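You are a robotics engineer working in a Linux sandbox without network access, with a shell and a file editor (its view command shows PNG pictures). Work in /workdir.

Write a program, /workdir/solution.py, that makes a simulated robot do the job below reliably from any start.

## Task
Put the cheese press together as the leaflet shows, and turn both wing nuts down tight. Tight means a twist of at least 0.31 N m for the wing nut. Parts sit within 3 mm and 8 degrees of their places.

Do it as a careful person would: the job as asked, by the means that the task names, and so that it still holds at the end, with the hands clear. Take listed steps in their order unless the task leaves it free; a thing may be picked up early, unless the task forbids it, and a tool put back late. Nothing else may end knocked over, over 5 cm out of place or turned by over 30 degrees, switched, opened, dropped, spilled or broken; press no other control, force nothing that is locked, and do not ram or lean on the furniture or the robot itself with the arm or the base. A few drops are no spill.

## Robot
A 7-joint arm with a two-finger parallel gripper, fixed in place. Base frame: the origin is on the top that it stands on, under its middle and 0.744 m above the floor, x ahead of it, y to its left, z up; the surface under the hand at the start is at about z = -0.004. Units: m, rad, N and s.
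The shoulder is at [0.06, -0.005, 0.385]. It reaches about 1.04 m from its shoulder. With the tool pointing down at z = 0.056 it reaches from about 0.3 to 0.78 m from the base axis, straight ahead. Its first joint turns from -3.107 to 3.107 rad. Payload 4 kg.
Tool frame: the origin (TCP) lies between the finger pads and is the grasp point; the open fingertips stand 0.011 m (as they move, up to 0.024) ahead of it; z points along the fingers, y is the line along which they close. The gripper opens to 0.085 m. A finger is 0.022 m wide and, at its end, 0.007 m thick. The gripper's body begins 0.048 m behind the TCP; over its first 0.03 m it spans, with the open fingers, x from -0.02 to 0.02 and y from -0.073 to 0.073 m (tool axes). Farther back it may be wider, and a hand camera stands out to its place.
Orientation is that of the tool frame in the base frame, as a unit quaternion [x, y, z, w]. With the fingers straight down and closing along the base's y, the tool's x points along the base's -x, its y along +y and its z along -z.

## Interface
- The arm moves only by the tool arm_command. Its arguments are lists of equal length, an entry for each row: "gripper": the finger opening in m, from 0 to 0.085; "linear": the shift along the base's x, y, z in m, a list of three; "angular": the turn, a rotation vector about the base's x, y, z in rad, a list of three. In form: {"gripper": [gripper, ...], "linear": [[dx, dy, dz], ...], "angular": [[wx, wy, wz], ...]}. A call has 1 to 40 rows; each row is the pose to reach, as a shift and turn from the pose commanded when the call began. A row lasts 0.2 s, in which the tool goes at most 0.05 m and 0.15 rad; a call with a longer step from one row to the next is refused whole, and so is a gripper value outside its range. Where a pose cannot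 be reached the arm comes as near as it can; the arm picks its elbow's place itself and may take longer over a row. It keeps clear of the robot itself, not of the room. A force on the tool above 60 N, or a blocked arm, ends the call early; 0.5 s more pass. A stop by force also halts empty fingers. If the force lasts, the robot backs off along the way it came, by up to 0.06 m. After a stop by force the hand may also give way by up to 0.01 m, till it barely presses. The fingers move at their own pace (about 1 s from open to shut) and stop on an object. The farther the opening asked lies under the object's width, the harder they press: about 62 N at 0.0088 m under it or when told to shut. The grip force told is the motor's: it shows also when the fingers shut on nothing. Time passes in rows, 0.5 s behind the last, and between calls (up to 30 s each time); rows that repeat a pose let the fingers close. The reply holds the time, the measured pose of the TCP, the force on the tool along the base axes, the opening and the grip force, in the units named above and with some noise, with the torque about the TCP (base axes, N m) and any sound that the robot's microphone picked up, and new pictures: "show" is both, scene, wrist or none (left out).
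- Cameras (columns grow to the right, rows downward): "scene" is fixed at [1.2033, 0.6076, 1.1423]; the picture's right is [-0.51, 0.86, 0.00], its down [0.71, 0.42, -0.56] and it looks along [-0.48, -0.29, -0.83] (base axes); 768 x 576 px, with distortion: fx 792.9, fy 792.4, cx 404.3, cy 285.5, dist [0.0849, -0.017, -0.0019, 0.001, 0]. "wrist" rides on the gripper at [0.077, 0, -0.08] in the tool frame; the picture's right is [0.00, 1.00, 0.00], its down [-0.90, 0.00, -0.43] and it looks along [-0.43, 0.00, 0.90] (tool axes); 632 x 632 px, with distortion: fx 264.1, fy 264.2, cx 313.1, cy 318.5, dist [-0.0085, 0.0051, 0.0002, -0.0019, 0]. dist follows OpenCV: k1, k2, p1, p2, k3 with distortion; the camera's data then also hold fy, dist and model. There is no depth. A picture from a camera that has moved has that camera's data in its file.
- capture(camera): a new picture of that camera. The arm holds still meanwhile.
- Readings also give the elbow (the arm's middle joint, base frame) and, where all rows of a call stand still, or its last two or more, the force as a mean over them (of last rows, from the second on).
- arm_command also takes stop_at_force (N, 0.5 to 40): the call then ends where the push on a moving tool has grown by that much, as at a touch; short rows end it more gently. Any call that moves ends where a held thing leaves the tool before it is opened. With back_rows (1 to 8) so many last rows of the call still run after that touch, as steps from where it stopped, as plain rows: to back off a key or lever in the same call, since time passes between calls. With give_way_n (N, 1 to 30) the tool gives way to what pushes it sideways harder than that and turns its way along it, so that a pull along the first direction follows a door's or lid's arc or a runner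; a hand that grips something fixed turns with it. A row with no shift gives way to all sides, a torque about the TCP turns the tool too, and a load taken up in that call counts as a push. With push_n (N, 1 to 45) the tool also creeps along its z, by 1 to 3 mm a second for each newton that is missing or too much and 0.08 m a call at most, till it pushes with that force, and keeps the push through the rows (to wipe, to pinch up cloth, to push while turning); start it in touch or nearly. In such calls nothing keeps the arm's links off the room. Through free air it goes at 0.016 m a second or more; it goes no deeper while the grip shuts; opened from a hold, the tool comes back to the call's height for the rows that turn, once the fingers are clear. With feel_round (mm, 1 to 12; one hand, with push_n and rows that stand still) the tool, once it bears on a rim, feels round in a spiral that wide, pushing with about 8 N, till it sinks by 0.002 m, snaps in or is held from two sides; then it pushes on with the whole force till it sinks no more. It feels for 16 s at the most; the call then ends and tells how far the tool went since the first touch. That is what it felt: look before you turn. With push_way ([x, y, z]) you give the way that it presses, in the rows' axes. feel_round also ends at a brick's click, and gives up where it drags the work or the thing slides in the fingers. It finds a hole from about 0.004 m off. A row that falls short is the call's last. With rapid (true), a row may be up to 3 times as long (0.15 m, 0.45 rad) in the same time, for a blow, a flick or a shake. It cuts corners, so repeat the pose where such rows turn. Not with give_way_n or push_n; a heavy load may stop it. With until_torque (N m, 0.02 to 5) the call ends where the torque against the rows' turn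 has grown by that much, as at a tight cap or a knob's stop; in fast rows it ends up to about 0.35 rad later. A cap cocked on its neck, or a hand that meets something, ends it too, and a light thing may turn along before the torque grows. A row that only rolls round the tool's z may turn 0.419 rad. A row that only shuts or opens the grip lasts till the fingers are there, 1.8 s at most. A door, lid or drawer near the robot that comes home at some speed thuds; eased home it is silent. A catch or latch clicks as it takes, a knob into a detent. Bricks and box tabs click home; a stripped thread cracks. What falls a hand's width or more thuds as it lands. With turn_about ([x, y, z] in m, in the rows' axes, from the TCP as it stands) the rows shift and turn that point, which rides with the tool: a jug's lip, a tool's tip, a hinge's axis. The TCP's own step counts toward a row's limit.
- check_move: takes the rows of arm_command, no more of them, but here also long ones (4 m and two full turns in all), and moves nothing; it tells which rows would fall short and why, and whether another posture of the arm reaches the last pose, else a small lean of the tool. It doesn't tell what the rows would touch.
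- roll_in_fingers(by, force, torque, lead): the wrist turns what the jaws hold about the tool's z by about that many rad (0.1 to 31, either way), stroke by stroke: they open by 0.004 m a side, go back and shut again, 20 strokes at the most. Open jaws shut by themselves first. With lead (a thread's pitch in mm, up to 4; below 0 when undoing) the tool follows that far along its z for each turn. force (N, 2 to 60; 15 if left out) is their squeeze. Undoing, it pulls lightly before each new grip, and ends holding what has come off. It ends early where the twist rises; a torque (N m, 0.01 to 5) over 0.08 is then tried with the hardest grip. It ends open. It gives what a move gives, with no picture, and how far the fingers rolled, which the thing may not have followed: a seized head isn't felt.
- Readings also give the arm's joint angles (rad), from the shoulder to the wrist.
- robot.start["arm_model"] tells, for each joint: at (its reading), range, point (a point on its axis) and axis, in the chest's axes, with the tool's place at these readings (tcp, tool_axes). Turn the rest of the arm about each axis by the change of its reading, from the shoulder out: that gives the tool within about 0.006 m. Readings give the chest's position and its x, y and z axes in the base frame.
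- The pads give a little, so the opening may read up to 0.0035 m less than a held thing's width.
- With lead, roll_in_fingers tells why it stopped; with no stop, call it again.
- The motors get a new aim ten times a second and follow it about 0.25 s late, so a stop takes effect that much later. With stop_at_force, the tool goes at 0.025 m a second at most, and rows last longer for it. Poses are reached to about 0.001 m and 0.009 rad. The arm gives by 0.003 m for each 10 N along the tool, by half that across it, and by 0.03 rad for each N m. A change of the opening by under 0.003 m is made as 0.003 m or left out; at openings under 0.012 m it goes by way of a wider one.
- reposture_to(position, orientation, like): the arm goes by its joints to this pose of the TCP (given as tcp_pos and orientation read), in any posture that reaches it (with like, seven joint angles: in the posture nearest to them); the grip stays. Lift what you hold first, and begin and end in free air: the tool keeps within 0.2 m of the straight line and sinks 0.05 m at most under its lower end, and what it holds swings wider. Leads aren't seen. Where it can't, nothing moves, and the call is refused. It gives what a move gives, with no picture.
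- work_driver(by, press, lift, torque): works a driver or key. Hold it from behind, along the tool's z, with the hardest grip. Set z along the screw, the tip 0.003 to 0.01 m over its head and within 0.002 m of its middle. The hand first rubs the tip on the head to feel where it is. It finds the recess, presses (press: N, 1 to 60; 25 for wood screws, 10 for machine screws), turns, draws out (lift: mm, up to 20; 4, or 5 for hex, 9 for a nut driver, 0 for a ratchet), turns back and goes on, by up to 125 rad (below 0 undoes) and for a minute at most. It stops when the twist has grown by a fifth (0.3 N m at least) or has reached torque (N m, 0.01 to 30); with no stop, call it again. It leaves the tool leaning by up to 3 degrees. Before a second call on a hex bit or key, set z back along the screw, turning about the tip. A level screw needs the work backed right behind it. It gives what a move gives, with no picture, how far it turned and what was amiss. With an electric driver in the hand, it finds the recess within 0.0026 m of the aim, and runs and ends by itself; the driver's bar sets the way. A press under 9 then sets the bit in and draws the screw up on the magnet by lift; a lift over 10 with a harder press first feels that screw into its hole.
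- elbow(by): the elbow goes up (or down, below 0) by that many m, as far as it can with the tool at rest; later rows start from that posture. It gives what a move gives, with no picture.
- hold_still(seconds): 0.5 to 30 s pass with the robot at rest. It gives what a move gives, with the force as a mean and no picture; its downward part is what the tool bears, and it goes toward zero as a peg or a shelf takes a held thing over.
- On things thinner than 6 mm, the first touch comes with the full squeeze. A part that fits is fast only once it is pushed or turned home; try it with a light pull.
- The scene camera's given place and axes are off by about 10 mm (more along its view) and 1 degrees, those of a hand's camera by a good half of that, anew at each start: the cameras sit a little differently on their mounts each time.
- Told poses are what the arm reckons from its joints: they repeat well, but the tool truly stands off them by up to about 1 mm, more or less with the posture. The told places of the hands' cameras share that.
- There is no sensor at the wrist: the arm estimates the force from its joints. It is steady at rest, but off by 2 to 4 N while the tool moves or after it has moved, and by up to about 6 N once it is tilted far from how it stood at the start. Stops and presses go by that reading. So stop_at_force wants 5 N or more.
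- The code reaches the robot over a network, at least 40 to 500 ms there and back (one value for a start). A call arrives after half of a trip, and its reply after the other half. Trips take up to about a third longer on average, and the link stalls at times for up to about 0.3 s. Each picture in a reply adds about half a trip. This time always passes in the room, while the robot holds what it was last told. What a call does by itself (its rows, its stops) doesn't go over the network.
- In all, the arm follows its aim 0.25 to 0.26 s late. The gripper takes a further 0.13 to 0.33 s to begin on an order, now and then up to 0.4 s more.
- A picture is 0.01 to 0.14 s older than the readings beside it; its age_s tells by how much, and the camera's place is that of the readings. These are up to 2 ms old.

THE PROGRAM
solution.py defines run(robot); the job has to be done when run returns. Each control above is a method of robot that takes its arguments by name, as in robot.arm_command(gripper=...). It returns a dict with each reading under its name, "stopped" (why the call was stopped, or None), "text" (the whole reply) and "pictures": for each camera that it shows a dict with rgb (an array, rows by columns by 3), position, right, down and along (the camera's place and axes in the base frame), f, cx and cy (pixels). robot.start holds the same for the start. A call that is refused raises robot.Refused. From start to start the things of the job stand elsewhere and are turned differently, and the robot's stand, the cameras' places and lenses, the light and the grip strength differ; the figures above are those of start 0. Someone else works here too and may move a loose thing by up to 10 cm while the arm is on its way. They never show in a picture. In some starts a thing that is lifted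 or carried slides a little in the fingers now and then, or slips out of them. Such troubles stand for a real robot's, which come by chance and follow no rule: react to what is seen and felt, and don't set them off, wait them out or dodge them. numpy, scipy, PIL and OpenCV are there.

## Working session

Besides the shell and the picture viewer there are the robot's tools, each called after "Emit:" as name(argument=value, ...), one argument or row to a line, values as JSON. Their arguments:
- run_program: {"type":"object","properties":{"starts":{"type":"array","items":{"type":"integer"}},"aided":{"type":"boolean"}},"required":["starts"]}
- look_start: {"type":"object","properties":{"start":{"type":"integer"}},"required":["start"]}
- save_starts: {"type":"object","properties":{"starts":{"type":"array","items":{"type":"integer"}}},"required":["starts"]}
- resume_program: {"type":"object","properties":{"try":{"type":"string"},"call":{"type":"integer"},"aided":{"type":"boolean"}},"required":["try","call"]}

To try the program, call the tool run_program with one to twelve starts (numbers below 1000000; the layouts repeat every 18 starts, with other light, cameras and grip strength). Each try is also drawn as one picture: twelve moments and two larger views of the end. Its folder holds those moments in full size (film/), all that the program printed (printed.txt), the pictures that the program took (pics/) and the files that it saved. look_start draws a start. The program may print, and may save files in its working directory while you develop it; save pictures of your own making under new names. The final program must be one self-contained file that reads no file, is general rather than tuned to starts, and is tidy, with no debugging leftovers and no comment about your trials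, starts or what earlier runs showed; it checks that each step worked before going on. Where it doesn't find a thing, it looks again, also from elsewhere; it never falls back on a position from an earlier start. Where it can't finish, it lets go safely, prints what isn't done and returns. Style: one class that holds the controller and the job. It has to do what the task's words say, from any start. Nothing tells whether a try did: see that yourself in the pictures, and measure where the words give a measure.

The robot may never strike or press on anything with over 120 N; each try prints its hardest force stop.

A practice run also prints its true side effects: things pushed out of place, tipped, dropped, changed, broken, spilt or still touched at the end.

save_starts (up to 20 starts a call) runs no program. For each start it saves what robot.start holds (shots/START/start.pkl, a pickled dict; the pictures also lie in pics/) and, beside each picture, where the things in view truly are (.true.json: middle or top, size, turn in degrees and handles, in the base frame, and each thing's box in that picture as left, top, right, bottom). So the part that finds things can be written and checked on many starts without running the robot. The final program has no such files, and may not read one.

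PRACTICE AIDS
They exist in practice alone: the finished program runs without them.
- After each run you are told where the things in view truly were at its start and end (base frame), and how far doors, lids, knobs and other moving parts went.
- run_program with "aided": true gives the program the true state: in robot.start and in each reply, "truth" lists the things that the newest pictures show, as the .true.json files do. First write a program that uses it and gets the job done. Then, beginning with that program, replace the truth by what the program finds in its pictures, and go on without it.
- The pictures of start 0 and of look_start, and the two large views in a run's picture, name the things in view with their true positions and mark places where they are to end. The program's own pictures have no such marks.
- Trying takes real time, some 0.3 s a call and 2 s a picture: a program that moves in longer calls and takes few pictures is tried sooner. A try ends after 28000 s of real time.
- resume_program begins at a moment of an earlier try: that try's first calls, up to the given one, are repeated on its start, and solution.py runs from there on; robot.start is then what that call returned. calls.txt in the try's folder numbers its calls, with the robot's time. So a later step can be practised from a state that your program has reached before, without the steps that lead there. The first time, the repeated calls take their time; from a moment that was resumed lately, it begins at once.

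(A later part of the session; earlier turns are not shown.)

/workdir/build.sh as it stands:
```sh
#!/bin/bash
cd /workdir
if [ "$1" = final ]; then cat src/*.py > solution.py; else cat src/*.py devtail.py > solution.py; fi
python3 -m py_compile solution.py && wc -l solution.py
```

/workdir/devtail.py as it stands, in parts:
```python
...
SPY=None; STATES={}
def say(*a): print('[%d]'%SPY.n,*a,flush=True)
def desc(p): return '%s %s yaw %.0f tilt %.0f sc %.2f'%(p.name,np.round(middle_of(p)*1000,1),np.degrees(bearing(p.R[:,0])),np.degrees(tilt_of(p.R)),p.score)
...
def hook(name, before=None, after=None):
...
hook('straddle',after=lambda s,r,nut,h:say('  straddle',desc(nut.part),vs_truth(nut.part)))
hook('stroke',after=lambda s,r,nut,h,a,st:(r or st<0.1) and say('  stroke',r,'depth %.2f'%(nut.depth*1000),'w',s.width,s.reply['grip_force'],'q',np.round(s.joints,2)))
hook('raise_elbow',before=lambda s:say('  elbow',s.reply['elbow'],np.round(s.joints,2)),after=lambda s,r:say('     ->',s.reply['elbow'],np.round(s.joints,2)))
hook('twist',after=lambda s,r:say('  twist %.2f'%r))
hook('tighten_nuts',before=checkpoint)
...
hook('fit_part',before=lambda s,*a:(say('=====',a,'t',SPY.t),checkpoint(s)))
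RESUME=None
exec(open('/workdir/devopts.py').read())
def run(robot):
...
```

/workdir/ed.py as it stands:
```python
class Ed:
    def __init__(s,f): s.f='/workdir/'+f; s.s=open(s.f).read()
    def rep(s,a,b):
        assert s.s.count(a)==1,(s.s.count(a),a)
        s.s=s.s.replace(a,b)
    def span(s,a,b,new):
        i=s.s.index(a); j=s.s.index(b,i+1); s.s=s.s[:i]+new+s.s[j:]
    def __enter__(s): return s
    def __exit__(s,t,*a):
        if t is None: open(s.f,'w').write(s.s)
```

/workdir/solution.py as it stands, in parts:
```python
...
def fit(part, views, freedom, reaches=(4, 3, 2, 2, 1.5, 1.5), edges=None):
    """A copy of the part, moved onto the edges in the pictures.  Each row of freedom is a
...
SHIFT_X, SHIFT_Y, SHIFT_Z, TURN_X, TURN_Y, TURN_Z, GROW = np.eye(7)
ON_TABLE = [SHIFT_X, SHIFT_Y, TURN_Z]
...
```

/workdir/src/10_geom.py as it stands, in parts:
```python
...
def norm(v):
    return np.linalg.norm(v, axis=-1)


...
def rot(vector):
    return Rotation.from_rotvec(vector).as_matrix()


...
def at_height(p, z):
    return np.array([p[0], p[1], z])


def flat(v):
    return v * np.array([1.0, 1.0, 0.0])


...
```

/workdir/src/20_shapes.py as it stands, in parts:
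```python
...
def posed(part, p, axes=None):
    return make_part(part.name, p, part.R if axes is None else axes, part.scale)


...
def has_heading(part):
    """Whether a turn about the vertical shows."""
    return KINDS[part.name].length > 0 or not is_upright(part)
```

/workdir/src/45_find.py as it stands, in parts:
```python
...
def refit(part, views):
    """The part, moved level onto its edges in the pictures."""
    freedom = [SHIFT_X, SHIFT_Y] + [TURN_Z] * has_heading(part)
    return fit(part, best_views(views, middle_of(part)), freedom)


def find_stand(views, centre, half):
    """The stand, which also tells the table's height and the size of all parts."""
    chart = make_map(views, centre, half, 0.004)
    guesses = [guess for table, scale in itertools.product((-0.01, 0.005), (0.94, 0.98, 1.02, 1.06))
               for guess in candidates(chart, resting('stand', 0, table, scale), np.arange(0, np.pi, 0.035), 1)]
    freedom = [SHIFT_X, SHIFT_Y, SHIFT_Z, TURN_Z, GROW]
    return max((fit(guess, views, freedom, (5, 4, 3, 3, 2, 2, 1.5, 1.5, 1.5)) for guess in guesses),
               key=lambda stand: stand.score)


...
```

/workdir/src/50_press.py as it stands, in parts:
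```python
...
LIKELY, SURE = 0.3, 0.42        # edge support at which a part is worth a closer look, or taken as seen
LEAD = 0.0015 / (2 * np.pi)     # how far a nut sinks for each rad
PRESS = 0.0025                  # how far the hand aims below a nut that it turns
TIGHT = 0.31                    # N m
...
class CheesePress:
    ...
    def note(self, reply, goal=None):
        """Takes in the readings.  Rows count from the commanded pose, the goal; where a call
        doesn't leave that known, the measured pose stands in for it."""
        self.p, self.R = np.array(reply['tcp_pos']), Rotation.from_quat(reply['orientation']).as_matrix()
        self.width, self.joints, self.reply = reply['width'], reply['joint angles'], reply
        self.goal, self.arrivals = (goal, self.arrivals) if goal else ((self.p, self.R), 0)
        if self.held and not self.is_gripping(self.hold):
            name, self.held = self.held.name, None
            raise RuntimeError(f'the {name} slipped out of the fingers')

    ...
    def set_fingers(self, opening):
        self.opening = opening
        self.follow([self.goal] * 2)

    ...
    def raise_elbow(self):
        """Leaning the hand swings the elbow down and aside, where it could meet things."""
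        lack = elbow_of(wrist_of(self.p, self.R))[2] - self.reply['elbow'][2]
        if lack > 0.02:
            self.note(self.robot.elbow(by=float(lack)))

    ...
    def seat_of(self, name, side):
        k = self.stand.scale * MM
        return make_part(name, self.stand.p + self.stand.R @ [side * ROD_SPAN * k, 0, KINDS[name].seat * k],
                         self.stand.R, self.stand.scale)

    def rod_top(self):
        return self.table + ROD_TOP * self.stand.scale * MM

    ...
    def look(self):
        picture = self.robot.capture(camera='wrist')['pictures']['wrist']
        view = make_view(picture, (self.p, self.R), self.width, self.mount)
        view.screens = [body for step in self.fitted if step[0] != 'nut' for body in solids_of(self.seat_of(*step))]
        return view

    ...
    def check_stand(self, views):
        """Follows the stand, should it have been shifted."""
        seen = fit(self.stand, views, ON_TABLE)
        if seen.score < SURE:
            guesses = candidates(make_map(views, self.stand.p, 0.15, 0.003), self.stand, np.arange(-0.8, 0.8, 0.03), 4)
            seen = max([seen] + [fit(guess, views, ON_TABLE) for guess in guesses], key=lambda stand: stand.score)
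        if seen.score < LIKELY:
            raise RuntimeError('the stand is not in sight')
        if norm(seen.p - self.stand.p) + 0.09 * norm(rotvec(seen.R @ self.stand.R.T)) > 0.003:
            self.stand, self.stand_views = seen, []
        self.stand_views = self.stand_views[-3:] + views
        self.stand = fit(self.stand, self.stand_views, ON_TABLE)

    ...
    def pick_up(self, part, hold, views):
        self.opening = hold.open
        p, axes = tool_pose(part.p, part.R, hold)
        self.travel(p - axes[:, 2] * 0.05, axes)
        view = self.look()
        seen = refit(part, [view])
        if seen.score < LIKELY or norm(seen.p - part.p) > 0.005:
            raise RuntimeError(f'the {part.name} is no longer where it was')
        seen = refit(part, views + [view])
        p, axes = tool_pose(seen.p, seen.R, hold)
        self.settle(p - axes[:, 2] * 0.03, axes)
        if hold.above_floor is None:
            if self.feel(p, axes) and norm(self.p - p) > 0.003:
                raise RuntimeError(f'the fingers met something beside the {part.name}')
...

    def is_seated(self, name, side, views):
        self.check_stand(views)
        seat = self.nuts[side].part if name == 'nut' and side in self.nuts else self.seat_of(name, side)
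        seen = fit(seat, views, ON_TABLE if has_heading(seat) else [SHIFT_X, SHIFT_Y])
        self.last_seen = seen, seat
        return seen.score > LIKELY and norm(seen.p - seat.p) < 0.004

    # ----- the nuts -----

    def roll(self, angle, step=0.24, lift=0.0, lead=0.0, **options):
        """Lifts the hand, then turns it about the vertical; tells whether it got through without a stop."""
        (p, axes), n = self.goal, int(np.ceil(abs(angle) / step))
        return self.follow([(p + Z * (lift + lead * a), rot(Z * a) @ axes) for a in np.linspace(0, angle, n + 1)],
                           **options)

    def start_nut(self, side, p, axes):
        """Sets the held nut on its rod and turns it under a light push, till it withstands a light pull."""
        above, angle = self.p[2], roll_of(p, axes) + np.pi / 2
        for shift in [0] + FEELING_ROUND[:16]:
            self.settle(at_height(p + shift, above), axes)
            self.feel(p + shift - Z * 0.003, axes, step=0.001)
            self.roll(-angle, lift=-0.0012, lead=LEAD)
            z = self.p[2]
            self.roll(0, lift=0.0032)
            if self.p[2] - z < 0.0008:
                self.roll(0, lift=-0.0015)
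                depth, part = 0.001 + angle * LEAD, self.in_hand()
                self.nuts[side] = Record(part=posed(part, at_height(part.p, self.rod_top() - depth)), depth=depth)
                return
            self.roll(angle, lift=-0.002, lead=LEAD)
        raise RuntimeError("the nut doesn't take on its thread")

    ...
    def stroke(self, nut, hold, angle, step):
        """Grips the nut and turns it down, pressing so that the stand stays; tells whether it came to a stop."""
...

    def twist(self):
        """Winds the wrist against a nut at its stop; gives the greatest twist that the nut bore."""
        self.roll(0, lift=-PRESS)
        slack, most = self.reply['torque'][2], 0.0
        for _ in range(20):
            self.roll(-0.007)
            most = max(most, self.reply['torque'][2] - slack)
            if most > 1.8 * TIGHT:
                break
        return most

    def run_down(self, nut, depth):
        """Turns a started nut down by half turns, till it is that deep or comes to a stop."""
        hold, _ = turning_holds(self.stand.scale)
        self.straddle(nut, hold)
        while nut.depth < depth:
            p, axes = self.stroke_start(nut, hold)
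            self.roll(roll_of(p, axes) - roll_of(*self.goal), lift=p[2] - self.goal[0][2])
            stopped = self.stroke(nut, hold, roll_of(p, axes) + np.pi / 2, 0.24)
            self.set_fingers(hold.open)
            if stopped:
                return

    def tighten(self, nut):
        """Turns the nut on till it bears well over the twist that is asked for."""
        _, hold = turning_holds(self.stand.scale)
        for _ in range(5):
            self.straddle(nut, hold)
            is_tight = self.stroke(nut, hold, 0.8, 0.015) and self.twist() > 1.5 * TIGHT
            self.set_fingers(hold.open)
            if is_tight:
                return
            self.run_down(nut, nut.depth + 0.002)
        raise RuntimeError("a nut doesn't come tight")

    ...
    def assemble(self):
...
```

```bash
cd /workdir && grep -v "elbow\|->" runs/026_start1/printed.txt | cut -c1-230 | head -70
```

```text
[376] POSE False [0.31 0.35 0.04] roll -0.49 cost 0.29
[378]    q [ 0.74  1.25  0.02  1.19 -0.33  1.36 -0.3 ]
[381]    back [ 1.09  0.7   0.22  1.9  -0.27  0.57 -0.66]
[381] POSE True [0.78 0.33 0.04] roll -0.26 cost 0.25
[384]    q [ 0.68  1.39  0.26  1.42 -0.32 -0.72 -0.15]
[387]    ! {'out of reach, approached as far as the arm can': 'row 15 (row 15: joint 4 at its end (1 is at the shoulder); short by 0.013 m and 0.0 rad)'}
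[387]    FAIL the hand didn't get to its place
[389] POSE False [0.33 0.28 0.04] roll 1.01 cost 0.52
[391]    q [ 1.15  1.11 -0.15  1.75  0.92  0.98  0.21]
[393]    back [ 0.54  0.69 -0.37  2.03  0.49  0.52  0.24]
[393] POSE False [0.55 0.21 0.04] roll 0.92 cost 0.51
[395]    q [ 0.65  1.32 -0.12  1.02  0.67  1.36  0.58]
[397]    back [ 0.21  0.88 -0.33  1.51  0.35  0.81  0.49]
[397] POSE False [0.69 0.01 0.04] roll 1.59 cost 0.97
[399]    q [ 0.33  1.25 -0.03  1.21  0.96  0.95  0.9 ]
[401]    back [-0.1   1.06 -0.28  1.06  0.28  1.05  0.64]
[401] POSE False [0.66 0.4  0.04] roll -1.71 cost 1.09
[403]    q [ 0.22  1.4  -0.26  0.81 -0.56  0.94 -1.32]
[405]    back [ 0.59  1.35  0.01  0.34 -0.01  1.45 -0.84]
[405] POSE False [0.31 0.3  0.04] roll 1.30 cost 0.72
[408]    q [ 1.38  1.06 -0.01  1.98  1.2   0.74  0.14]
[410]    back [ 0.64  0.68 -0.34  2.02  0.44  0.51  0.28]
[410] POSE True [0.71 0.43 0.04] roll 0.66 cost 0.50
[413]    q [ 0.31  1.4  -0.09  1.32  0.9  -0.76 -0.3 ]
[416]    ! {'out of reach, approached as far as the arm can': 'row 16 (row 16: joint 4 at its end (1 is at the shoulder); short by 0.009 m and 0.0 rad)'}
[416]    FAIL the hand didn't get to its place
[418] POSE False [0.51 0.3  0.04] roll -0.64 cost 0.36
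[420]    q [ 0.35  1.44 -0.04  0.67 -0.36  1.61 -0.55]
[422]    back [ 0.67  0.85  0.16  1.5  -0.17  0.79 -0.72]
[422] POSE False [ 0.72 -0.03  0.04] roll 1.25 cost 0.95
[424]    q [0.28 1.48 0.12 0.56 0.55 1.38 1.06]
[426]    back [-0.08  1.12 -0.11  0.88  0.11  1.15  0.75]
[426] POSE True [0.61 0.32 0.04] roll -0.65 cost 0.49
[430]    q [ 0.94  1.34  0.2   1.87 -0.65 -1.06 -0.22]
[433]    back [ 0.57  1.04  0.13  1.05 -0.13  1.05 -0.76]
[433] POSE True [0.4  0.49 0.04] roll 1.12 cost 1.06
[439]    q [ 0.39  1.35 -0.2   1.76  1.21 -0.94  0.04]
[442]    back [ 0.8   1.   -0.33  1.23  0.34  0.97  0.5 ]
[442] POSE False [0.48 0.28 0.04] roll -1.02 cost 0.54
[445]    q [ 0.19  1.23 -0.12  1.28 -0.53  1.1  -0.65]
[447]    back [ 0.66  0.8   0.11  1.63 -0.12  0.72 -0.76]
[447] POSE False [0.55 0.48 0.04] roll -1.87 cost 1.26
[449]    q [ 0.4   1.26 -0.19  1.2  -0.86  0.68 -1.14]
[452]    back [ 0.82  1.18  0.12  0.73 -0.11  1.23 -0.81]
[452] POSE True [0.73 0.34 0.04] roll 0.29 cost 0.52
[454]    q [ 0.25  1.36 -0.16  1.57  0.33 -0.88  0.09]
[457]    ! {'out of reach, approached as far as the arm can': 'row 15 (row 15: joint 4 at its end (1 is at the shoulder); short by 0.018 m and 0.0 rad)'}
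[457]    FAIL the hand didn't get to its place
[459] POSE True [0.34 0.48 0.04] roll -1.30 cost 1.36
[463]    q [ 1.73  1.34  0.23  1.83 -1.38 -0.91 -0.07]
[466]    back [ 1.05  0.87  0.02  1.45 -0.02  0.82 -0.87]
[466] POSE True [0.78 0.38 0.04] roll 0.88 cost 0.78
[469]    q [ 0.09  1.5  -0.27  1.03 -1.66  0.67  2.51]
[472]    ! {'out of reach, approached as far as the arm can': 'row 15 (row 15: joint 4 at its end (1 is at the shoulder); short by 0.019 m and 0.0 rad)'}
[472]    FAIL the hand didn't get to its place
[474] POSE False [0.6  0.06 0.04] roll -1.26 cost 0.71
[476]    q [-0.23  1.2   0.04  1.34 -0.84  1.05 -0.65]
[478]    back [ 0.26  0.87  0.28  1.5  -0.3   0.81 -0.58]
[478] POSE False [0.7  0.37 0.04] roll 1.88 cost 1.26
[482]    q [0.79 1.36 0.03 0.87 0.87 0.88 1.31]
[484]    ! {'out of reach, approached as far as the arm can': 'row 1 (row 1: joint 4 at its end (1 is at the shoulder); short by 0.009 m and 0.0 rad)'}
[484]    FAIL the hand didn't get to its place
[486] POSE False [0.37 0.49 0.04] roll 1.75 cost 1.13
[489]    q [ 1.32  1.13 -0.04  1.58  1.28  0.76  0.64]
[491]    back [ 0.82  0.96 -0.36  1.32  0.37  0.92  0.46]
[491] POSE False [0.62 0.13 0.04] roll 0.68 cost 0.84
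[494]    q [ 0.44  1.55 -0.01  0.41  0.44  1.75  0.63]
[496]    back [ 0.1   0.93 -0.24  1.36  0.25  0.88  0.61]
[496] POSE False [0.44 0.47 0.04] roll 1.74 cost 1.12
[498]    q [1.22 1.16 0.   1.48 1.17 0.76 0.76]
```

```bash
cd /workdir && cat > devopts.py <<'EOF'
RESUME=('024_start4',319)
def main(job): job.assemble()
EOF
python3 - <<'EOF'
from ed import Ed
with Ed('devtail.py') as e:
    e.rep("def say(*a): print('[%d]'%SPY.n,*a,flush=True)","LOG=open('log.txt','w')\ndef say(*a): print('[%d]'%SPY.n,*a,file=LOG,flush=True)")
    e.rep("hook('raise_elbow',before=lambda s:say('  elbow',s.reply['elbow'],np.round(s.joints,2)),after=lambda s,r:say('     ->',s.reply['elbow'],np.round(s.joints,2)))\n","")
    e.rep("RESUME=None\n","""import builtins
def print(*a,**k):
    builtins.print(*a,**k)
    if 'file' not in k: say('>>>',*a)
RESUME=None
""")
EOF
./build.sh
```

```text
1574 solution.py
```

Emit:
resume_program(
  try="024_start4",
  call=319,
  aided=true,
)

```text
start 4: the program ran to its end; ended at 1126 s after 183 calls; force stops 0; side effects: none; picture: runs/027_start4/film.png
truly, at the start (base frame, m): cheese press stand middle [0.313, 0.209, 0.099], turned -141.0 degrees; whey pan middle [0.44, 0.369, 0.006], turned -141.0 degrees; cheese mould middle [0.528, 0.26, 0.032], turned 39.0 degrees; follower disc middle [0.609, 0.351, 0.022], turned -141.0 degrees; pusher block middle [0.531, 0.416, 0.04], turned -141.0 degrees; pressure bar middle [0.608, 0.518, 0.005], turned -49.0 degrees; top bar middle [0.719, 0.274, 0.002], turned 55.0 degrees; coil spring middle [0.594, 0.435, 0.016], turned -18.0 degrees; thrust collar middle [0.511, 0.478, 0.001], turned -117.0 degrees; coil spring middle [0.556, 0.492, 0.016], turned 11.0 degrees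; thrust collar middle [0.44, 0.369, 0.005], turned 129.0 degrees; wing nut middle [0.623, 0.285, 0.008], turned 39.0 degrees; wing nut middle [0.564, 0.391, 0.008], turned -141.0 degrees; cheese press leaflet middle [0.512, -0.03, 0.127], turned -142.0 degrees
truly, at the end (base frame, m): cheese press stand middle [0.313, 0.208, 0.099], turned -141.0 degrees; whey pan middle [0.313, 0.209, 0.036], turned -132.0 degrees; cheese mould middle [0.313, 0.208, 0.065], turned 78.0 degrees; follower disc middle [0.313, 0.208, 0.059], turned -43.0 degrees; pusher block middle [0.313, 0.208, 0.086], turned -103.0 degrees; pressure bar middle [0.313, 0.208, 0.128], turned -142.0 degrees; top bar middle [0.313, 0.208, 0.18], turned 38.0 degrees; coil spring middle [0.384, 0.266, 0.155], turned -37.0 degrees; thrust collar middle [0.24, 0.151, 0.189], turned -113.0 degrees; coil spring middle [0.24, 0.151, 0.156], turned 39.0 degrees; thrust collar middle [0.385, 0.266, 0.189], turned 163.0 degrees; wing nut middle [0.241, 0.151, 0.205], turned -175.0 degrees; wing nut middle [0.385, 0.266, 0.205], turned -156.0 degrees; cheese press leaflet middle [0.512, -0.03, 0.127], turned -142.0 degrees
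```

```bash
cd /workdir && cut -c1-170 runs/027_start4/log.txt | grep -v aim; tail -32 runs/027_start4/dev_calls.txt | cut -c1-170
```

```text
[319] ===== ('nut', 1) t 0
[323] found nut [563.9 391.    8.6] yaw 39 tilt 0 sc 0.59 (err [-0.1 -0.   0.6] yaw -141 tilt 0)
[323]   pick direct True lean 0 skew 0 yaw -51 p [ 0.   0.  26.8]
[331]   held w 44.7 (45.0) hold [-0.  -0.1 26.5] q [ 0.69  1.18  0.08  1.05 -0.09  0.92 -1.5 ]
[345]   seated True sc 0.54 [ 0.5 -0.7  0. ] (err [-0.3  0.2  1.4] yaw -141 tilt 0)
[345] ===== ('nut', -1) t 750.0
[349] found nut [623.5 285.1   8.6] yaw 39 tilt 0 sc 0.56 (err [0.5 0.1 0.6] yaw 39 tilt 0)
[349]   pick direct True lean 0 skew 0 yaw -51 p [ 0.   0.  26.8]
[360]   held w 44.7 (45.0) hold [-0.  -0.2 26.5] q [ 0.51  1.17  0.1   1.09 -0.12  0.9  -1.29]
[375]   seated True sc 0.56 [ 0.5 -0.5  0. ] (err [ 0.2 -0.4  1.4] yaw 40 tilt 0)
[378]   straddle nut [241.6 150.1 211.4] yaw 41 tilt 0 sc 0.57 (err [ 0.6 -0.9  1.4] yaw 40 tilt 0)
[408]   straddle nut [384.3 266.1 211.4] yaw 40 tilt 0 sc 0.57 (err [-0.7  0.1  1.4] yaw -141 tilt 0)
[443]   stroke True depth 8.30 w 0.0403 0.2 q [ 0.46  0.52 -0.31  1.87  0.21  0.78  0.15]
[447]   straddle nut [385.4 266.2 205.1] yaw 26 tilt 0 sc 0.52 (err [0.4 0.2 0.1] yaw -155 tilt 0)
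[449]   stroke True depth 8.32 w 0.0179 40.8 q [ 0.7   0.49  0.01  1.87  0.    0.78 -0.81]
[455]   twist 0.59
[461]   straddle nut [240.8 150.9 206.9] yaw 41 tilt 0 sc 0.54 (err [-0.2 -0.1  0.9] yaw 40 tilt 0)
[468]   stroke True depth 7.64 w 0.04 0.1 q [ 0.21  0.23 -0.55  2.41  0.23  0.55 -0.31]
[472]   straddle nut [241.9 150.9 205.8] yaw 6 tilt 0 sc 0.47 (err [ 0.9 -0.1  0.8] yaw -174 tilt 0)
[474]   stroke True depth 7.66 w 0.0179 42.2 q [-0.22  0.38 -1.14  2.39  0.58  0.68  1.34]
[483]   twist 0.57
[489]   straddle nut [385.6 265.4 205.1] yaw 24 tilt 0 sc 0.51 (err [ 0.6 -0.6  0.1] yaw -156 tilt 0)
[491]   stroke True depth 8.35 w 0.0179 37.9 q [ 0.46  0.52 -0.31  1.86  0.22  0.8  -1.02]
[500]   twist 0.56
[502] end t 1125.8 real 647
469 arm_command 2 {} t 1065.8 [0.2408, 0.151, 0.2184] F [-0.32, -2.92, 0.2] T [0.36, -0.19, 0.01] w 0.0551 0.1 q [ 0.21  0.23 -0.56  2.41  0.23  0.55 -0.31]  
471 arm_command 21 {} t 1072.3 [0.2415, 0.1511, 0.2228] F [-1.1, -3.3, 2.3] T [0.57, -0.19, 0.05] w 0.0551 0.0 q [-0.25  0.4  -1.17  2.39  0.61  0.68  1.42]  
472 arm_command 1 {'stop_at_force': 7} t 1073.3 [0.2425, 0.1506, 0.224] F [-1.8, -3.2, 2.7] T [0.41, -0.28, 0.04] w 0.0551 0.1 q [-0.25  0.4  -1.17  2.39  0.6   0.68  1.4
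473 arm_command 2 {} t 1075.5 [0.2424, 0.1501, 0.2238] F [-2.21, -3.89, 2.71] T [0.35, -0.34, 0.03] w 0.0179 42.4 q [-0.25  0.4  -1.17  2.39  0.6   0.68  1.42]  
474 arm_command 30 {'until_torque': 0.4} t 1079.0 [0.2421, 0.1505, 0.2238] F [-3.5, -2.4, 0.1] T [0.21, -0.41, 0.2] w 0.0179 42.2 q [-0.22  0.38 -1.14  2.39  0.58  0.68  
475 arm_command 1 {} t 1080.0 [0.2421, 0.1505, 0.2238] F [-3.8, -3.2, 6.9] T [0.22, -0.37, 0.19] w 0.0179 42.3 q [-0.22  0.38 -1.14  2.39  0.58  0.68  1.34]  
476 arm_command 2 {} t 1081.2 [0.242, 0.1505, 0.2238] F [-4.3, -3.9, 10.3] T [0.22, -0.42, 0.31] w 0.0179 42.3 q [-0.22  0.38 -1.13  2.39  0.58  0.68  1.34]  
477 arm_command 2 {} t 1082.4 [0.242, 0.1506, 0.2238] F [-4.3, -3.6, 10.8] T [0.14, -0.43, 0.4] w 0.0179 42.5 q [-0.21  0.38 -1.13  2.39  0.58  0.68  1.33]  
478 arm_command 2 {} t 1083.6 [0.2419, 0.1506, 0.2238] F [-3.9, -3.9, 10.7] T [0.17, -0.39, 0.5] w 0.0179 42.3 q [-0.2   0.38 -1.13  2.39  0.58  0.68  1.33]  
479 arm_command 2 {} t 1084.8 [0.2419, 0.1506, 0.2238] F [-3.9, -4.2, 11.5] T [0.24, -0.36, 0.46] w 0.0179 42.9 q [-0.21  0.38 -1.13  2.39  0.58  0.68  1.33]  
480 arm_command 2 {} t 1086.2 [0.2417, 0.1506, 0.2236] F [-3.4, -4.2, 10.8] T [0.23, -0.31, 0.49] w 0.0179 42.9 q [-0.21  0.38 -1.13  2.39  0.57  0.68  1.32]  
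481 arm_command 2 {} t 1087.5 [0.2416, 0.1507, 0.2236] F [-3.2, -4.1, 8.4] T [0.2, -0.34, 0.68] w 0.0179 43.2 q [-0.2   0.38 -1.12  2.39  0.57  0.68  1.32]  
482 arm_command 2 {} t 1088.7 [0.2416, 0.1507, 0.2236] F [-3.0, -4.1, 8.1] T [0.18, -0.3, 0.67] w 0.0179 43.4 q [-0.2   0.38 -1.12  2.39  0.57  0.68  1.32]  
483 arm_command 2 {} t 1089.9 [0.2416, 0.1507, 0.2236] F [-1.5, -3.8, 8.5] T [-0.01, -0.24, 0.76] w 0.0185 43.6 q [-0.2   0.37 -1.12  2.39  0.57  0.67  1.31]  
484 arm_command 2 {} t 1092.3 [0.2415, 0.1507, 0.2236] F [-0.78, -2.03, 0.09] T [0.28, -0.19, -0.04] w 0.0549 0.1 q [-0.2   0.37 -1.12  2.39  0.57  0.68  1.31]  
485 arm_command 2 {} t 1093.6 [0.2421, 0.1502, 0.2616] F [-2.6, -1.8, 2.5] T [0.2, -0.3, -0.03] w 0.0549 0.1 q [-0.43  0.28 -1.32  2.32  0.4   0.8   1.48]  
486 arm_command 30 {} t 1100.4 [0.3853, 0.2667, 0.2629] F [0.31, -2.28, 1.4] T [0.35, 0.2, -0.03] w 0.0549 0.2 q [ 0.46  0.45 -0.32  1.81  0.18  0.91 -0.97]  
488 arm_command 2 {} t 1103.2 [0.3855, 0.2655, 0.263] F [0.0, -2.6, 1.4] T [0.38, -0.11, 0.07] w 0.0549 0.1 q [ 0.44  0.45 -0.34  1.8   0.19  0.92 -0.89]  
489 arm_command 9 {'stop_at_force': 7} t 1105.8 [0.3859, 0.2658, 0.2227] F [-0.1, -1.4, 1.5] T [0.15, -0.18, -0.04] w 0.0549 0.1 q [ 0.44  0.52 -0.34  1.86  0.24  0.8  -0
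490 arm_command 2 {} t 1108.0 [0.3858, 0.2655, 0.2223] F [0.2, -1.96, 1.05] T [0.42, 0.1, 0.02] w 0.0185 37.5 q [ 0.44  0.52 -0.34  1.86  0.24  0.79 -0.93]  
491 arm_command 30 {'until_torque': 0.4} t 1111.4 [0.3854, 0.2657, 0.2225] F [-1.6, -2.4, 3.9] T [0.27, -0.32, 0.26] w 0.0179 37.9 q [ 0.46  0.52 -0.31  1.86  0.22  0.8  
492 arm_command 1 {} t 1112.4 [0.3854, 0.2657, 0.2225] F [-2.5, -3.2, 8.0] T [0.23, -0.28, 0.28] w 0.0179 36.9 q [ 0.46  0.52 -0.31  1.86  0.22  0.8  -1.02]  
493 arm_command 2 {} t 1113.7 [0.3854, 0.2658, 0.2224] F [-2.5, -4.2, 9.9] T [0.31, -0.26, 0.47] w 0.0179 37.7 q [ 0.47  0.52 -0.31  1.86  0.22  0.8  -1.02]  
494 arm_command 2 {} t 1114.9 [0.3854, 0.2658, 0.2224] F [-2.6, -4.1, 10.2] T [0.25, -0.24, 0.46] w 0.0179 36.9 q [ 0.47  0.52 -0.31  1.86  0.22  0.8  -1.02]  
495 arm_command 2 {} t 1116.2 [0.3854, 0.2659, 0.2224] F [-2.1, -4.4, 10.1] T [0.18, -0.22, 0.56] w 0.0179 38.0 q [ 0.47  0.52 -0.3   1.86  0.22  0.8  -1.03]  
496 arm_command 2 {} t 1117.5 [0.3854, 0.2659, 0.2224] F [-2.0, -4.4, 10.0] T [0.15, -0.19, 0.54] w 0.0179 36.9 q [ 0.47  0.52 -0.3   1.86  0.22  0.8  -1.03]  
497 arm_command 2 {} t 1118.7 [0.3854, 0.2659, 0.2224] F [-1.8, -4.5, 10.1] T [0.17, -0.17, 0.62] w 0.0185 37.8 q [ 0.47  0.52 -0.3   1.86  0.22  0.8  -1.03]  
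498 arm_command 2 {} t 1119.8 [0.3853, 0.266, 0.2224] F [-1.9, -4.7, 9.7] T [0.17, -0.22, 0.8] w 0.0185 38.4 q [ 0.48  0.52 -0.3   1.86  0.22  0.8  -1.04]  
499 arm_command 2 {} t 1121.1 [0.3853, 0.266, 0.2224] F [-2.2, -4.8, 9.8] T [0.18, -0.25, 0.79] w 0.0185 37.7 q [ 0.48  0.52 -0.3   1.86  0.22  0.8  -1.04]  
500 arm_command 2 {} t 1122.3 [0.3853, 0.2659, 0.2224] F [-1.6, -5.1, 10.0] T [0.32, -0.1, 0.84] w 0.0185 37.8 q [ 0.47  0.52 -0.3   1.86  0.22  0.8  -1.04]  
501 arm_command 2 {} t 1124.5 [0.3853, 0.2658, 0.2223] F [-1.13, -3.53, 2.03] T [0.48, -0.14, -0.02] w 0.0551 0.1 q [ 0.47  0.52 -0.3   1.86  0.22  0.8  -1.04]  
502 arm_command 2 {} t 1125.8 [0.3856, 0.2658, 0.2623] F [1.4, -1.2, 0.5] T [0.18, 0.09, -0.05] w 0.0551 0.0 q [ 0.46  0.45 -0.31  1.81  0.18  0.91 -1.04]  
```

```bash
cd /workdir && python3 - <<'EOF'
from ed import Ed
with Ed('src/50_press.py') as e:
    e.span("    def twist(","    def run_down(",'''    def wind(self, torque):
        """Winds the wrist against a nut at its stop, till the reading comes to that torque."""
        self.roll(0, lift=-PRESS)
        for _ in range(20):
            if self.twist > torque:
                break
            self.roll(-0.007)

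''')
    e.span("            is_tight = self.stroke(nut, hold, 0.8","            self.run_down(nut, nut.depth + 0.002)",'''            idle = self.twist
            if self.stroke(nut, hold, 0.8, 0.015):
                self.wind(idle + 2.2 * TIGHT)
            loaded = self.twist
            self.set_fingers(hold.open)
            nut.twist = loaded - self.twist
            if nut.twist > 1.5 * TIGHT:
                return
''')
    e.rep("        self.width, self.joints, self.reply = reply['width'], reply['joint angles'], reply\n",
          "        self.width, self.joints, self.elbow = reply['width'], reply['joint angles'], reply['elbow']\n        self.twist = reply['torque'][2]\n")
    e.rep("self.reply['elbow'][2]","self.elbow[2]")
    e.span("    def is_seated(","    # ----- the nuts",'''    def is_seated(self, name, side, views):
        self.check_stand(views)
        seat = self.seat_of(name, side)
        if name == 'nut':
            nut = self.nuts.setdefault(side, Record(depth=0.001))
            nut.part = seen = upright_nut(posed(seat, at_height(seat.p, self.rod_top() - nut.depth)), views)
        else:
            seen = fit(seat, views, ON_TABLE if has_heading(seat) else [SHIFT_X, SHIFT_Y])
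        self.last_seen = seen, seat
        return seen.score > LIKELY and norm(flat(seen.p - seat.p)) < (0.006 if name == 'spring' else 0.0035)

''')
    e.span("                depth, part = 0.001 + angle","                return\n","                self.nuts[side] = Record(depth=0.001 + angle * LEAD)\n")
    e.span("        view = self.look()\n        upright = [","        if seen.score < LIKELY:\n            raise RuntimeError('the nut is not seen","        seen = upright_nut(nut.part, [self.look()])\n")
with Ed('src/45_find.py') as e:
    e.rep('''def find_stand(''','''def upright_nut(nut, views):
    """An upright nut near its known place, whichever way its wings point."""
    guesses = [posed(nut, nut.p, rot(Z * turn)) for turn in np.arange(0, np.pi, 0.15)]
    return max((refit(guess, views) for guess in guesses), key=lambda seen: seen.score)


def find_stand(''')
with Ed('devtail.py') as e:
    e.rep("hook('twist',after=lambda s,r:say('  twist %.2f'%r))","hook('tighten',after=lambda s,r,nut:say('  twist %.2f'%nut.twist))")
EOF
grep -n "self.reply" src/*.py devtail.py | cut -c1-150; sed -i "s/,s.reply\['grip_force'\]//" devtail.py; echo 'def main(job): job.assemble()' > devopts.py; ./build.sh
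```

```text
1583 solution.py
```

Emit:
run_program(
  starts=[0,2,6,7,8,9,11,12],
  aided=true,
)

```text
start 0: the program ran to its end; ended at 1115 s after 580 calls; force stops 0; side effects: none; picture: runs/028_start0/film.png
truly, at the start (base frame, m): cheese press stand middle [0.442, 0.228, 0.096], turned -179.0 degrees; whey pan middle [0.642, 0.275, 0.006], turned 91.0 degrees; cheese mould middle [0.643, 0.135, 0.03], turned 1.0 degrees; follower disc middle [0.763, 0.156, 0.021], turned 91.0 degrees; pusher block middle [0.759, 0.311, 0.038], turned -40.0 degrees; pressure bar middle [0.88, 0.214, 0.005], turned 80.0 degrees; top bar middle [0.768, 0.028, 0.001], turned -11.0 degrees; coil spring middle [0.492, 0.088, 0.015], turned 147.0 degrees; thrust collar middle [0.603, 0.053, 0.0], turned 53.0 degrees; coil spring middle [0.783, 0.096, 0.015], turned -89.0 degrees; thrust collar middle [0.642, 0.275, 0.004], turned 91.0 degrees; wing nut middle [0.733, 0.096, 0.007], turned 1.0 degrees; wing nut middle [0.752, 0.217, 0.007], turned 179.0 degrees; cheese press leaflet middle [0.442, -0.078, 0.124], turned 180.0 degrees
truly, at the end (base frame, m): cheese press stand middle [0.442, 0.231, 0.096], turned 180.0 degrees; whey pan middle [0.442, 0.232, 0.034], turned 92.0 degrees; cheese mould middle [0.442, 0.233, 0.062], turned 16.0 degrees; follower disc middle [0.442, 0.232, 0.057], turned 166.0 degrees; pusher block middle [0.442, 0.232, 0.082], turned -40.0 degrees; pressure bar middle [0.442, 0.232, 0.123], turned 0.0 degrees; top bar middle [0.443, 0.231, 0.174], turned 0.0 degrees; coil spring middle [0.532, 0.23, 0.15], turned -166.0 degrees; thrust collar middle [0.532, 0.232, 0.183], turned -38.0 degrees; coil spring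 middle [0.352, 0.232, 0.151], turned -58.0 degrees; thrust collar middle [0.353, 0.232, 0.183], turned 96.0 degrees; wing nut middle [0.353, 0.231, 0.199], turned 38.0 degrees; wing nut middle [0.532, 0.231, 0.198], turned 159.0 degrees; cheese press leaflet middle [0.442, -0.078, 0.124], turned 180.0 degrees
Trouble: the top bar is no longer where it was
Trouble: the nut is not seen on its rod

start 2: the program ran to its end; ended at 1142 s after 566 calls; force stops 0; side effects: none; picture: runs/028_start2/film.png
truly, at the start (base frame, m): cheese press stand middle [0.358, 0.109, 0.095], turned -130.0 degrees; whey pan middle [0.452, 0.291, 0.006], turned 140.0 degrees; cheese mould middle [0.563, 0.121, 0.03], turned 50.0 degrees; follower disc middle [0.621, 0.306, 0.021], turned -130.0 degrees; pusher block middle [0.496, 0.403, 0.038], turned -46.0 degrees; pressure bar middle [0.648, 0.407, 0.005], turned 142.0 degrees; top bar middle [0.727, 0.239, 0.001], turned 34.0 degrees; coil spring middle [0.572, 0.209, 0.015], turned -146.0 degrees; thrust collar middle [0.572, 0.364, 0.001], turned 132.0 degrees; coil spring middle [0.541, 0.429, 0.015], turned -121.0 degrees; thrust collar middle [0.452, 0.291, 0.005], turned 140.0 degrees; wing nut middle [0.648, 0.244, 0.008], turned 50.0 degrees; wing nut middle [0.506, 0.19, 0.004], turned -14.0 degrees; cheese press leaflet middle [0.592, -0.087, 0.129], turned -130.0 degrees
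truly, at the end (base frame, m): cheese press stand middle [0.358, 0.109, 0.095], turned -130.0 degrees; whey pan middle [0.358, 0.11, 0.034], turned 100.0 degrees; cheese mould middle [0.358, 0.109, 0.062], turned 84.0 degrees; follower disc middle [0.358, 0.109, 0.057], turned -110.0 degrees; pusher block middle [0.358, 0.109, 0.081], turned -71.0 degrees; pressure bar middle [0.358, 0.109, 0.122], turned -130.0 degrees; top bar middle [0.358, 0.11, 0.171], turned 50.0 degrees; coil spring middle [0.415, 0.176, 0.148], turned -140.0 degrees; thrust collar middle [0.301, 0.043, 0.181], turned 154.0 degrees; coil spring middle [0.302, 0.043, 0.149], turned -144.0 degrees; thrust collar middle [0.415, 0.177, 0.18], turned -171.0 degrees; wing nut middle [0.302, 0.042, 0.196], turned 115.0 degrees; wing nut middle [0.415, 0.177, 0.195], turned -106.0 degrees; cheese press leaflet middle [0.592, -0.087, 0.129], turned -130.0 degrees

start 6: the program ran to its end; ended at 1630 s after 717 calls; force stops 0; side effects: none; picture: runs/028_start6/film.png
truly, at the start (base frame, m): cheese press stand middle [0.405, 0.217, 0.092], turned -177.0 degrees; whey pan middle [0.602, 0.274, 0.0], turned -177.0 degrees; cheese mould middle [0.608, 0.134, 0.025], turned 3.0 degrees; follower disc middle [0.727, 0.159, 0.016], turned -177.0 degrees; pusher block middle [0.714, 0.309, 0.033], turned -61.0 degrees; pressure bar middle [0.844, 0.227, -0.001], turned 79.0 degrees; top bar middle [0.785, 0.049, -0.005], turned 10.0 degrees; coil spring middle [0.697, 0.23, 0.01], turned -74.0 degrees; thrust collar middle [0.75, 0.241, -0.005], turned 108.0 degrees; coil spring middle [0.481, 0.111, 0.01], turned 163.0 degrees; thrust collar middle [0.602, 0.274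, -0.001], turned 93.0 degrees; wing nut middle [0.7, 0.098, 0.002], turned 3.0 degrees; wing nut middle [0.373, 0.053, -0.002], turned -19.0 degrees; cheese press leaflet middle [0.437, -0.085, 0.114], turned -177.0 degrees
truly, at the end (base frame, m): cheese press stand middle [0.403, 0.219, 0.092], turned 179.0 degrees; whey pan middle [0.402, 0.22, 0.03], turned -177.0 degrees; cheese mould middle [0.401, 0.22, 0.058], turned 18.0 degrees; follower disc middle [0.401, 0.219, 0.053], turned -178.0 degrees; pusher block middle [0.401, 0.22, 0.079], turned -61.0 degrees; pressure bar middle [0.402, 0.22, 0.12], turned -1.0 degrees; top bar middle [0.403, 0.22, 0.172], turned -1.0 degrees; coil spring middle [0.312, 0.221, 0.151], turned -48.0 degrees; thrust collar middle [0.312, 0.22, 0.184], turned 93.0 degrees; coil spring middle [0.494, 0.219, 0.146], turned -79.0 degrees; thrust collar middle [0.494, 0.219, 0.179], turned 120.0 degrees; wing nut middle [0.494, 0.219, 0.195], turned -45.0 degrees; wing nut middle [0.311, 0.22, 0.2], turned -142.0 degrees; cheese press leaflet middle [0.437, -0.085, 0.114], turned -177.0 degrees
Trouble: the nut is not seen on its rod
Trouble: the nut is not seen on its rod
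Trouble: the nut is not seen on its rod
Trouble: the nut is not seen on its rod
Trouble: the nut is not seen on its rod
Trouble: the nut is not seen on its rod
Trouble: the nut is not seen on its rod
Trouble: the nut is not seen on its rod
Trouble: the nut is not seen on its rod
Trouble: the nut is not seen on its rod
Not done: []

start 7: the program ran to its end; ended at 1502 s after 891 calls; force stops 0; side effects: none; picture: runs/028_start7/film.png
truly, at the start (base frame, m): cheese press stand middle [0.557, -0.17, 0.1], turned -42.0 degrees; whey pan middle [0.378, -0.07, 0.004], turned -42.0 degrees; cheese mould middle [0.47, 0.031, 0.03], turned 142.0 degrees; follower disc middle [0.368, 0.099, 0.021], turned -42.0 degrees; pusher block middle [0.294, 0.025, 0.039], turned 36.0 degrees; pressure bar middle [0.298, 0.199, 0.003], turned -139.0 degrees; top bar middle [0.509, 0.296, -0.001], turned -38.0 degrees; coil spring middle [0.223, 0.07, 0.014], turned 65.0 degrees; thrust collar middle [0.258, -0.029, -0.001], turned 15.0 degrees; coil spring middle [0.583, 0.058, 0.014], turned 103.0 degrees; thrust collar middle [0.378, -0.07, 0.003], turned -132.0 degrees; wing nut middle [0.406, 0.165, 0.006], turned 142.0 degrees; wing nut middle [0.712, -0.107, 0.002], turned -142.0 degrees; cheese press leaflet middle [0.772, 0.075, 0.117], turned -42.0 degrees
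truly, at the end (base frame, m): cheese press stand middle [0.561, -0.17, 0.1], turned -41.0 degrees; whey pan middle [0.562, -0.169, 0.035], turned -20.0 degrees; cheese mould middle [0.562, -0.17, 0.064], turned 116.0 degrees; follower disc middle [0.562, -0.17, 0.059], turned -53.0 degrees; pusher block middle [0.562, -0.17, 0.085], turned 40.0 degrees; pressure bar middle [0.562, -0.17, 0.129], turned 139.0 degrees; top bar middle [0.561, -0.17, 0.182], turned 139.0 degrees; coil spring middle [0.632, -0.232, 0.158], turned -148.0 degrees; thrust collar middle [0.632, -0.233, 0.192], turned -5.0 degrees; coil spring middle [0.49, -0.109, 0.157], turned 98.0 degrees; thrust collar middle [0.49, -0.109, 0.191], turned -128.0 degrees; wing nut middle [0.633, -0.232, 0.209], turned -128.0 degrees; wing nut middle [0.49, -0.108, 0.207], turned 127.0 degrees; cheese press leaflet middle [0.772, 0.075, 0.117], turned -42.0 degrees
Trouble: the pan doesn't go in
Trouble: the spring slipped out of the fingers
Trouble: the collar is no longer where it was

start 8: the program ran to its end; ended at 695 s after 383 calls; force stops 0; side effects: cheese press nut1 is still touched; picture: runs/028_start8/film.png
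truly, at the start (base frame, m): cheese press stand middle [0.382, 0.117, 0.098], turned -175.0 degrees; whey pan middle [0.577, 0.178, 0.006], turned -175.0 degrees; cheese mould middle [0.582, 0.049, 0.031], turned 6.0 degrees; follower disc middle [0.707, 0.069, 0.022], turned -175.0 degrees; pusher block middle [0.468, -0.026, 0.039], turned 8.0 degrees; pressure bar middle [0.803, 0.119, 0.006], turned 98.0 degrees; top bar middle [0.768, -0.035, 0.002], turned 11.0 degrees; coil spring middle [0.763, 0.114, 0.016], turned 95.0 degrees; thrust collar middle [0.74, 0.175, 0.001], turned 99.0 degrees; coil spring middle [0.747, 0.012, 0.016], turned -85.0 degrees; thrust collar middle [0.577, 0.178, 0.005], turned 95.0 degrees; wing nut middle [0.729, 0.241, 0.004], turned -109.0 degrees; wing nut middle [0.687, 0.164, 0.004], turned 29.0 degrees; cheese press leaflet middle [0.384, -0.186, 0.125], turned -180.0 degrees
truly, at the end (base frame, m): cheese press stand middle [0.382, 0.117, 0.098], turned -175.0 degrees; whey pan middle [0.381, 0.117, 0.036], turned -170.0 degrees; cheese mould middle [0.382, 0.117, 0.065], turned 27.0 degrees; follower disc middle [0.382, 0.116, 0.059], turned -110.0 degrees; pusher block middle [0.382, 0.117, 0.085], turned 59.0 degrees; pressure bar middle [0.382, 0.116, 0.127], turned -175.0 degrees; top bar middle [0.382, 0.116, 0.178], turned 5.0 degrees; coil spring middle [0.472, 0.124, 0.155], turned 100.0 degrees; thrust collar middle [0.292, 0.109, 0.188], turned 88.0 degrees; coil spring middle [0.292, 0.109, 0.155], turned 11.0 degrees; thrust collar middle [0.473, 0.125, 0.188], turned 100.0 degrees; wing nut middle [0.729, 0.241, 0.004], turned -109.0 degrees; wing nut middle [0.668, 0.144, 0.356], turned -44.0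 degrees
Trouble: it found no way there; nothing moved
Trouble: it found no way there; nothing moved
Trouble: it found no way there; nothing moved
Trouble: it found no way there; nothing moved
Trouble: it found no way there; nothing moved
Trouble: it found no way there; nothing moved
Trouble: it found no way there; nothing moved
Trouble: it found no way there; nothing moved
Trouble: it found no way there; nothing moved
Trouble: it found no way there; nothing moved
Not done: [('nut', 1), ('nut', -1)]

start 9: the program ran to its end; ended at 1114 s after 520 calls; force stops 0; side effects: cheese press spring1 is still touched; picture: runs/028_start9/film.png
truly, at the start (base frame, m): cheese press stand middle [0.351, 0.082, 0.1], turned -139.0 degrees; whey pan middle [0.472, 0.254, 0.004], turned 132.0 degrees; cheese mould middle [0.56, 0.152, 0.03], turned 39.0 degrees; follower disc middle [0.664, 0.235, 0.02], turned 132.0 degrees; pusher block middle [0.56, 0.306, 0.038], turned -138.0 degrees; pressure bar middle [0.68, 0.35, 0.003], turned 134.0 degrees; top bar middle [0.796, 0.212, -0.001], turned 40.0 degrees; coil spring middle [0.581, 0.382, 0.014], turned -74.0 degrees; thrust collar middle [0.608, 0.341, -0.001], turned 134.0 degrees; coil spring middle [0.537, 0.367, 0.014], turned 57.0 degrees; thrust collar middle [0.472, 0.254, 0.003], turned 132.0 degrees; wing nut middle [0.474, -0.001, 0.002], turned -134.0 degrees; wing nut middle [0.595, 0.273, 0.006], turned -136.0 degrees
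truly, at the end (base frame, m): cheese press stand middle [0.351, 0.082, 0.1], turned -139.0 degrees; whey pan middle [0.351, 0.082, 0.035], turned 127.0 degrees; cheese mould middle [0.351, 0.082, 0.065], turned 35.0 degrees; follower disc middle [0.351, 0.082, 0.059], turned 113.0 degrees; pusher block middle [0.351, 0.082, 0.086], turned 142.0 degrees; pressure bar middle [0.351, 0.082, 0.13], turned -139.0 degrees; top bar middle [0.796, 0.212, -0.001], turned 40.0 degrees; coil spring middle [0.422, 0.144, 0.158], turned -109.0 degrees; thrust collar middle [0.608, 0.341, -0.001], turned 134.0 degrees; coil spring middle [0.661, 0.21, 0.355], turned 135.0 degrees; thrust collar middle [0.275, 0.2, -0.001], turned 109.0 degrees; wing nut middle [0.474, -0.001, 0.002], turned -134.0 degrees; wing nut middle [0.595, 0.273, 0.006], turned -136.0 degrees
Trouble: the spring slipped out of the fingers
Trouble: the spring cannot be brought into a good grip
Trouble: it found no way there; nothing moved
Trouble: it found no way there; nothing moved
Trouble: it found no way there; nothing moved
Trouble: it found no way there; nothing moved
Trouble: it found no way there; nothing moved
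Trouble: it found no way there; nothing moved
Trouble: it found no way there; nothing moved
Trouble: it found no way there; nothing moved
Not done: [('spring', -1), ('top bar', 0), ('collar', 1), ('collar', -1), ('nut', 1), ('nut', -1)]

start 11: the program ran to its end; ended at 1826 s after 1003 calls; force stops 0; side effects: none; picture: runs/028_start11/film.png
truly, at the start (base frame, m): cheese press stand middle [0.422, 0.036, 0.101], turned 178.0 degrees; whey pan middle [0.623, 0.076, 0.009], turned 178.0 degrees; cheese mould middle [0.623, -0.087, 0.034], turned 4.0 degrees; follower disc middle [0.74, -0.047, 0.025], turned 178.0 degrees; pusher block middle [0.723, 0.054, 0.042], turned -92.0 degrees; pressure bar middle [0.862, 0.013, 0.008], turned 77.0 degrees; top bar middle [0.801, -0.159, 0.005], turned -6.0 degrees; coil spring middle [0.772, 0.081, 0.019], turned -16.0 degrees; thrust collar middle [0.794, 0.039, 0.004], turned 86.0 degrees; coil spring middle [0.779, -0.112, 0.019], turned -93.0 degrees; thrust collar middle [0.623, 0.076, 0.008], turned 88.0 degrees; wing nut middle [0.461, -0.096, 0.007], turned 167.0 degrees; wing nut middle [0.732, 0.013, 0.011], turned 178.0 degrees
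truly, at the end (base frame, m): cheese press stand middle [0.422, 0.037, 0.101], turned 179.0 degrees; whey pan middle [0.422, 0.036, 0.039], turned -180.0 degrees; cheese mould middle [0.423, 0.036, 0.067], turned 33.0 degrees; follower disc middle [0.423, 0.036, 0.062], turned -123.0 degrees; pusher block middle [0.423, 0.036, 0.088], turned -48.0 degrees; pressure bar middle [0.422, 0.036, 0.129], turned -1.0 degrees; top bar middle [0.421, 0.036, 0.181], turned -1.0 degrees; coil spring middle [0.331, 0.039, 0.157], turned 104.0 degrees; thrust collar middle [0.512, 0.034, 0.19], turned 70.0 degrees; coil spring middle [0.512, 0.034, 0.157], turned -76.0 degrees; thrust collar middle [0.331, 0.039, 0.19], turned 116.0 degrees; wing nut middle [0.47, -0.101, 0.008], turned 173.0 degrees; wing nut middle [0.732, 0.013, 0.011], turned 178.0 degrees; cheese press leaflet middle [0.386, -0.261, 0.124], turned 174.0 degrees
Trouble: the spring is not seen on its seat
Trouble: the nut slipped out of the fingers
Trouble: the nut is not in sight
Trouble: the nut is not in sight
Trouble: the nut is not in sight
Trouble: the nut is not in sight
Trouble: the nut is not in sight
Trouble: the nut is not in sight
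Trouble: the nut is not in sight
Trouble: the nut is not in sight
Not done: [('nut', 1), ('nut', -1)]

start 12: the program ran to its end; ended at 1156 s after 586 calls; force stops 0; side effects: none; picture: runs/028_start12/film.png
truly, at the start (base frame, m): cheese press stand middle [0.385, 0.086, 0.103], turned 177.0 degrees; whey pan middle [0.587, 0.121, 0.008], turned 177.0 degrees; cheese mould middle [0.573, -0.026, 0.034], turned 0.0 degrees; follower disc middle [0.701, -0.005, 0.024], turned 87.0 degrees; pusher block middle [0.686, 0.096, 0.042], turned -93.0 degrees; pressure bar middle [0.827, 0.136, 0.007], turned 91.0 degrees; top bar middle [0.747, -0.121, 0.003], turned -2.0 degrees; coil spring middle [0.749, 0.085, 0.018], turned -130.0 degrees; thrust collar middle [0.817, -0.043, 0.002], turned 17.0 degrees; coil spring middle [0.751, -0.07, 0.018], turned -89.0 degrees; thrust collar middle [0.587, 0.121, 0.006], turned 87.0 degrees; wing nut middle [0.668, -0.063, 0.01], turned -3.0 degrees; wing nut middle [0.702, 0.148, 0.005], turned 11.0 degrees; cheese press leaflet middle [0.363, -0.217, 0.123], turned 177.0 degrees
truly, at the end (base frame, m): cheese press stand middle [0.385, 0.086, 0.103], turned 177.0 degrees; whey pan middle [0.385, 0.086, 0.038], turned -170.0 degrees; cheese mould middle [0.386, 0.086, 0.067], turned 27.0 degrees; follower disc middle [0.386, 0.085, 0.062], turned 69.0 degrees; pusher block middle [0.386, 0.085, 0.089], turned -110.0 degrees; pressure bar middle [0.385, 0.085, 0.132], turned -3.0 degrees; top bar middle [0.385, 0.085, 0.185], turned -3.0 degrees; coil spring middle [0.291, 0.09, 0.16], turned -117.0 degrees; thrust collar middle [0.479, 0.081, 0.195], turned 14.0 degrees; coil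 spring middle [0.48, 0.081, 0.161], turned 12.0 degrees; thrust collar middle [0.291, 0.09, 0.194], turned 69.0 degrees; wing nut middle [0.291, 0.091, 0.211], turned 106.0 degrees; wing nut middle [0.48, 0.081, 0.212], turned -180.0 degrees; cheese press leaflet middle [0.363, -0.217, 0.123], turned 177.0 degrees
Trouble: the pusher is no longer where it was
```

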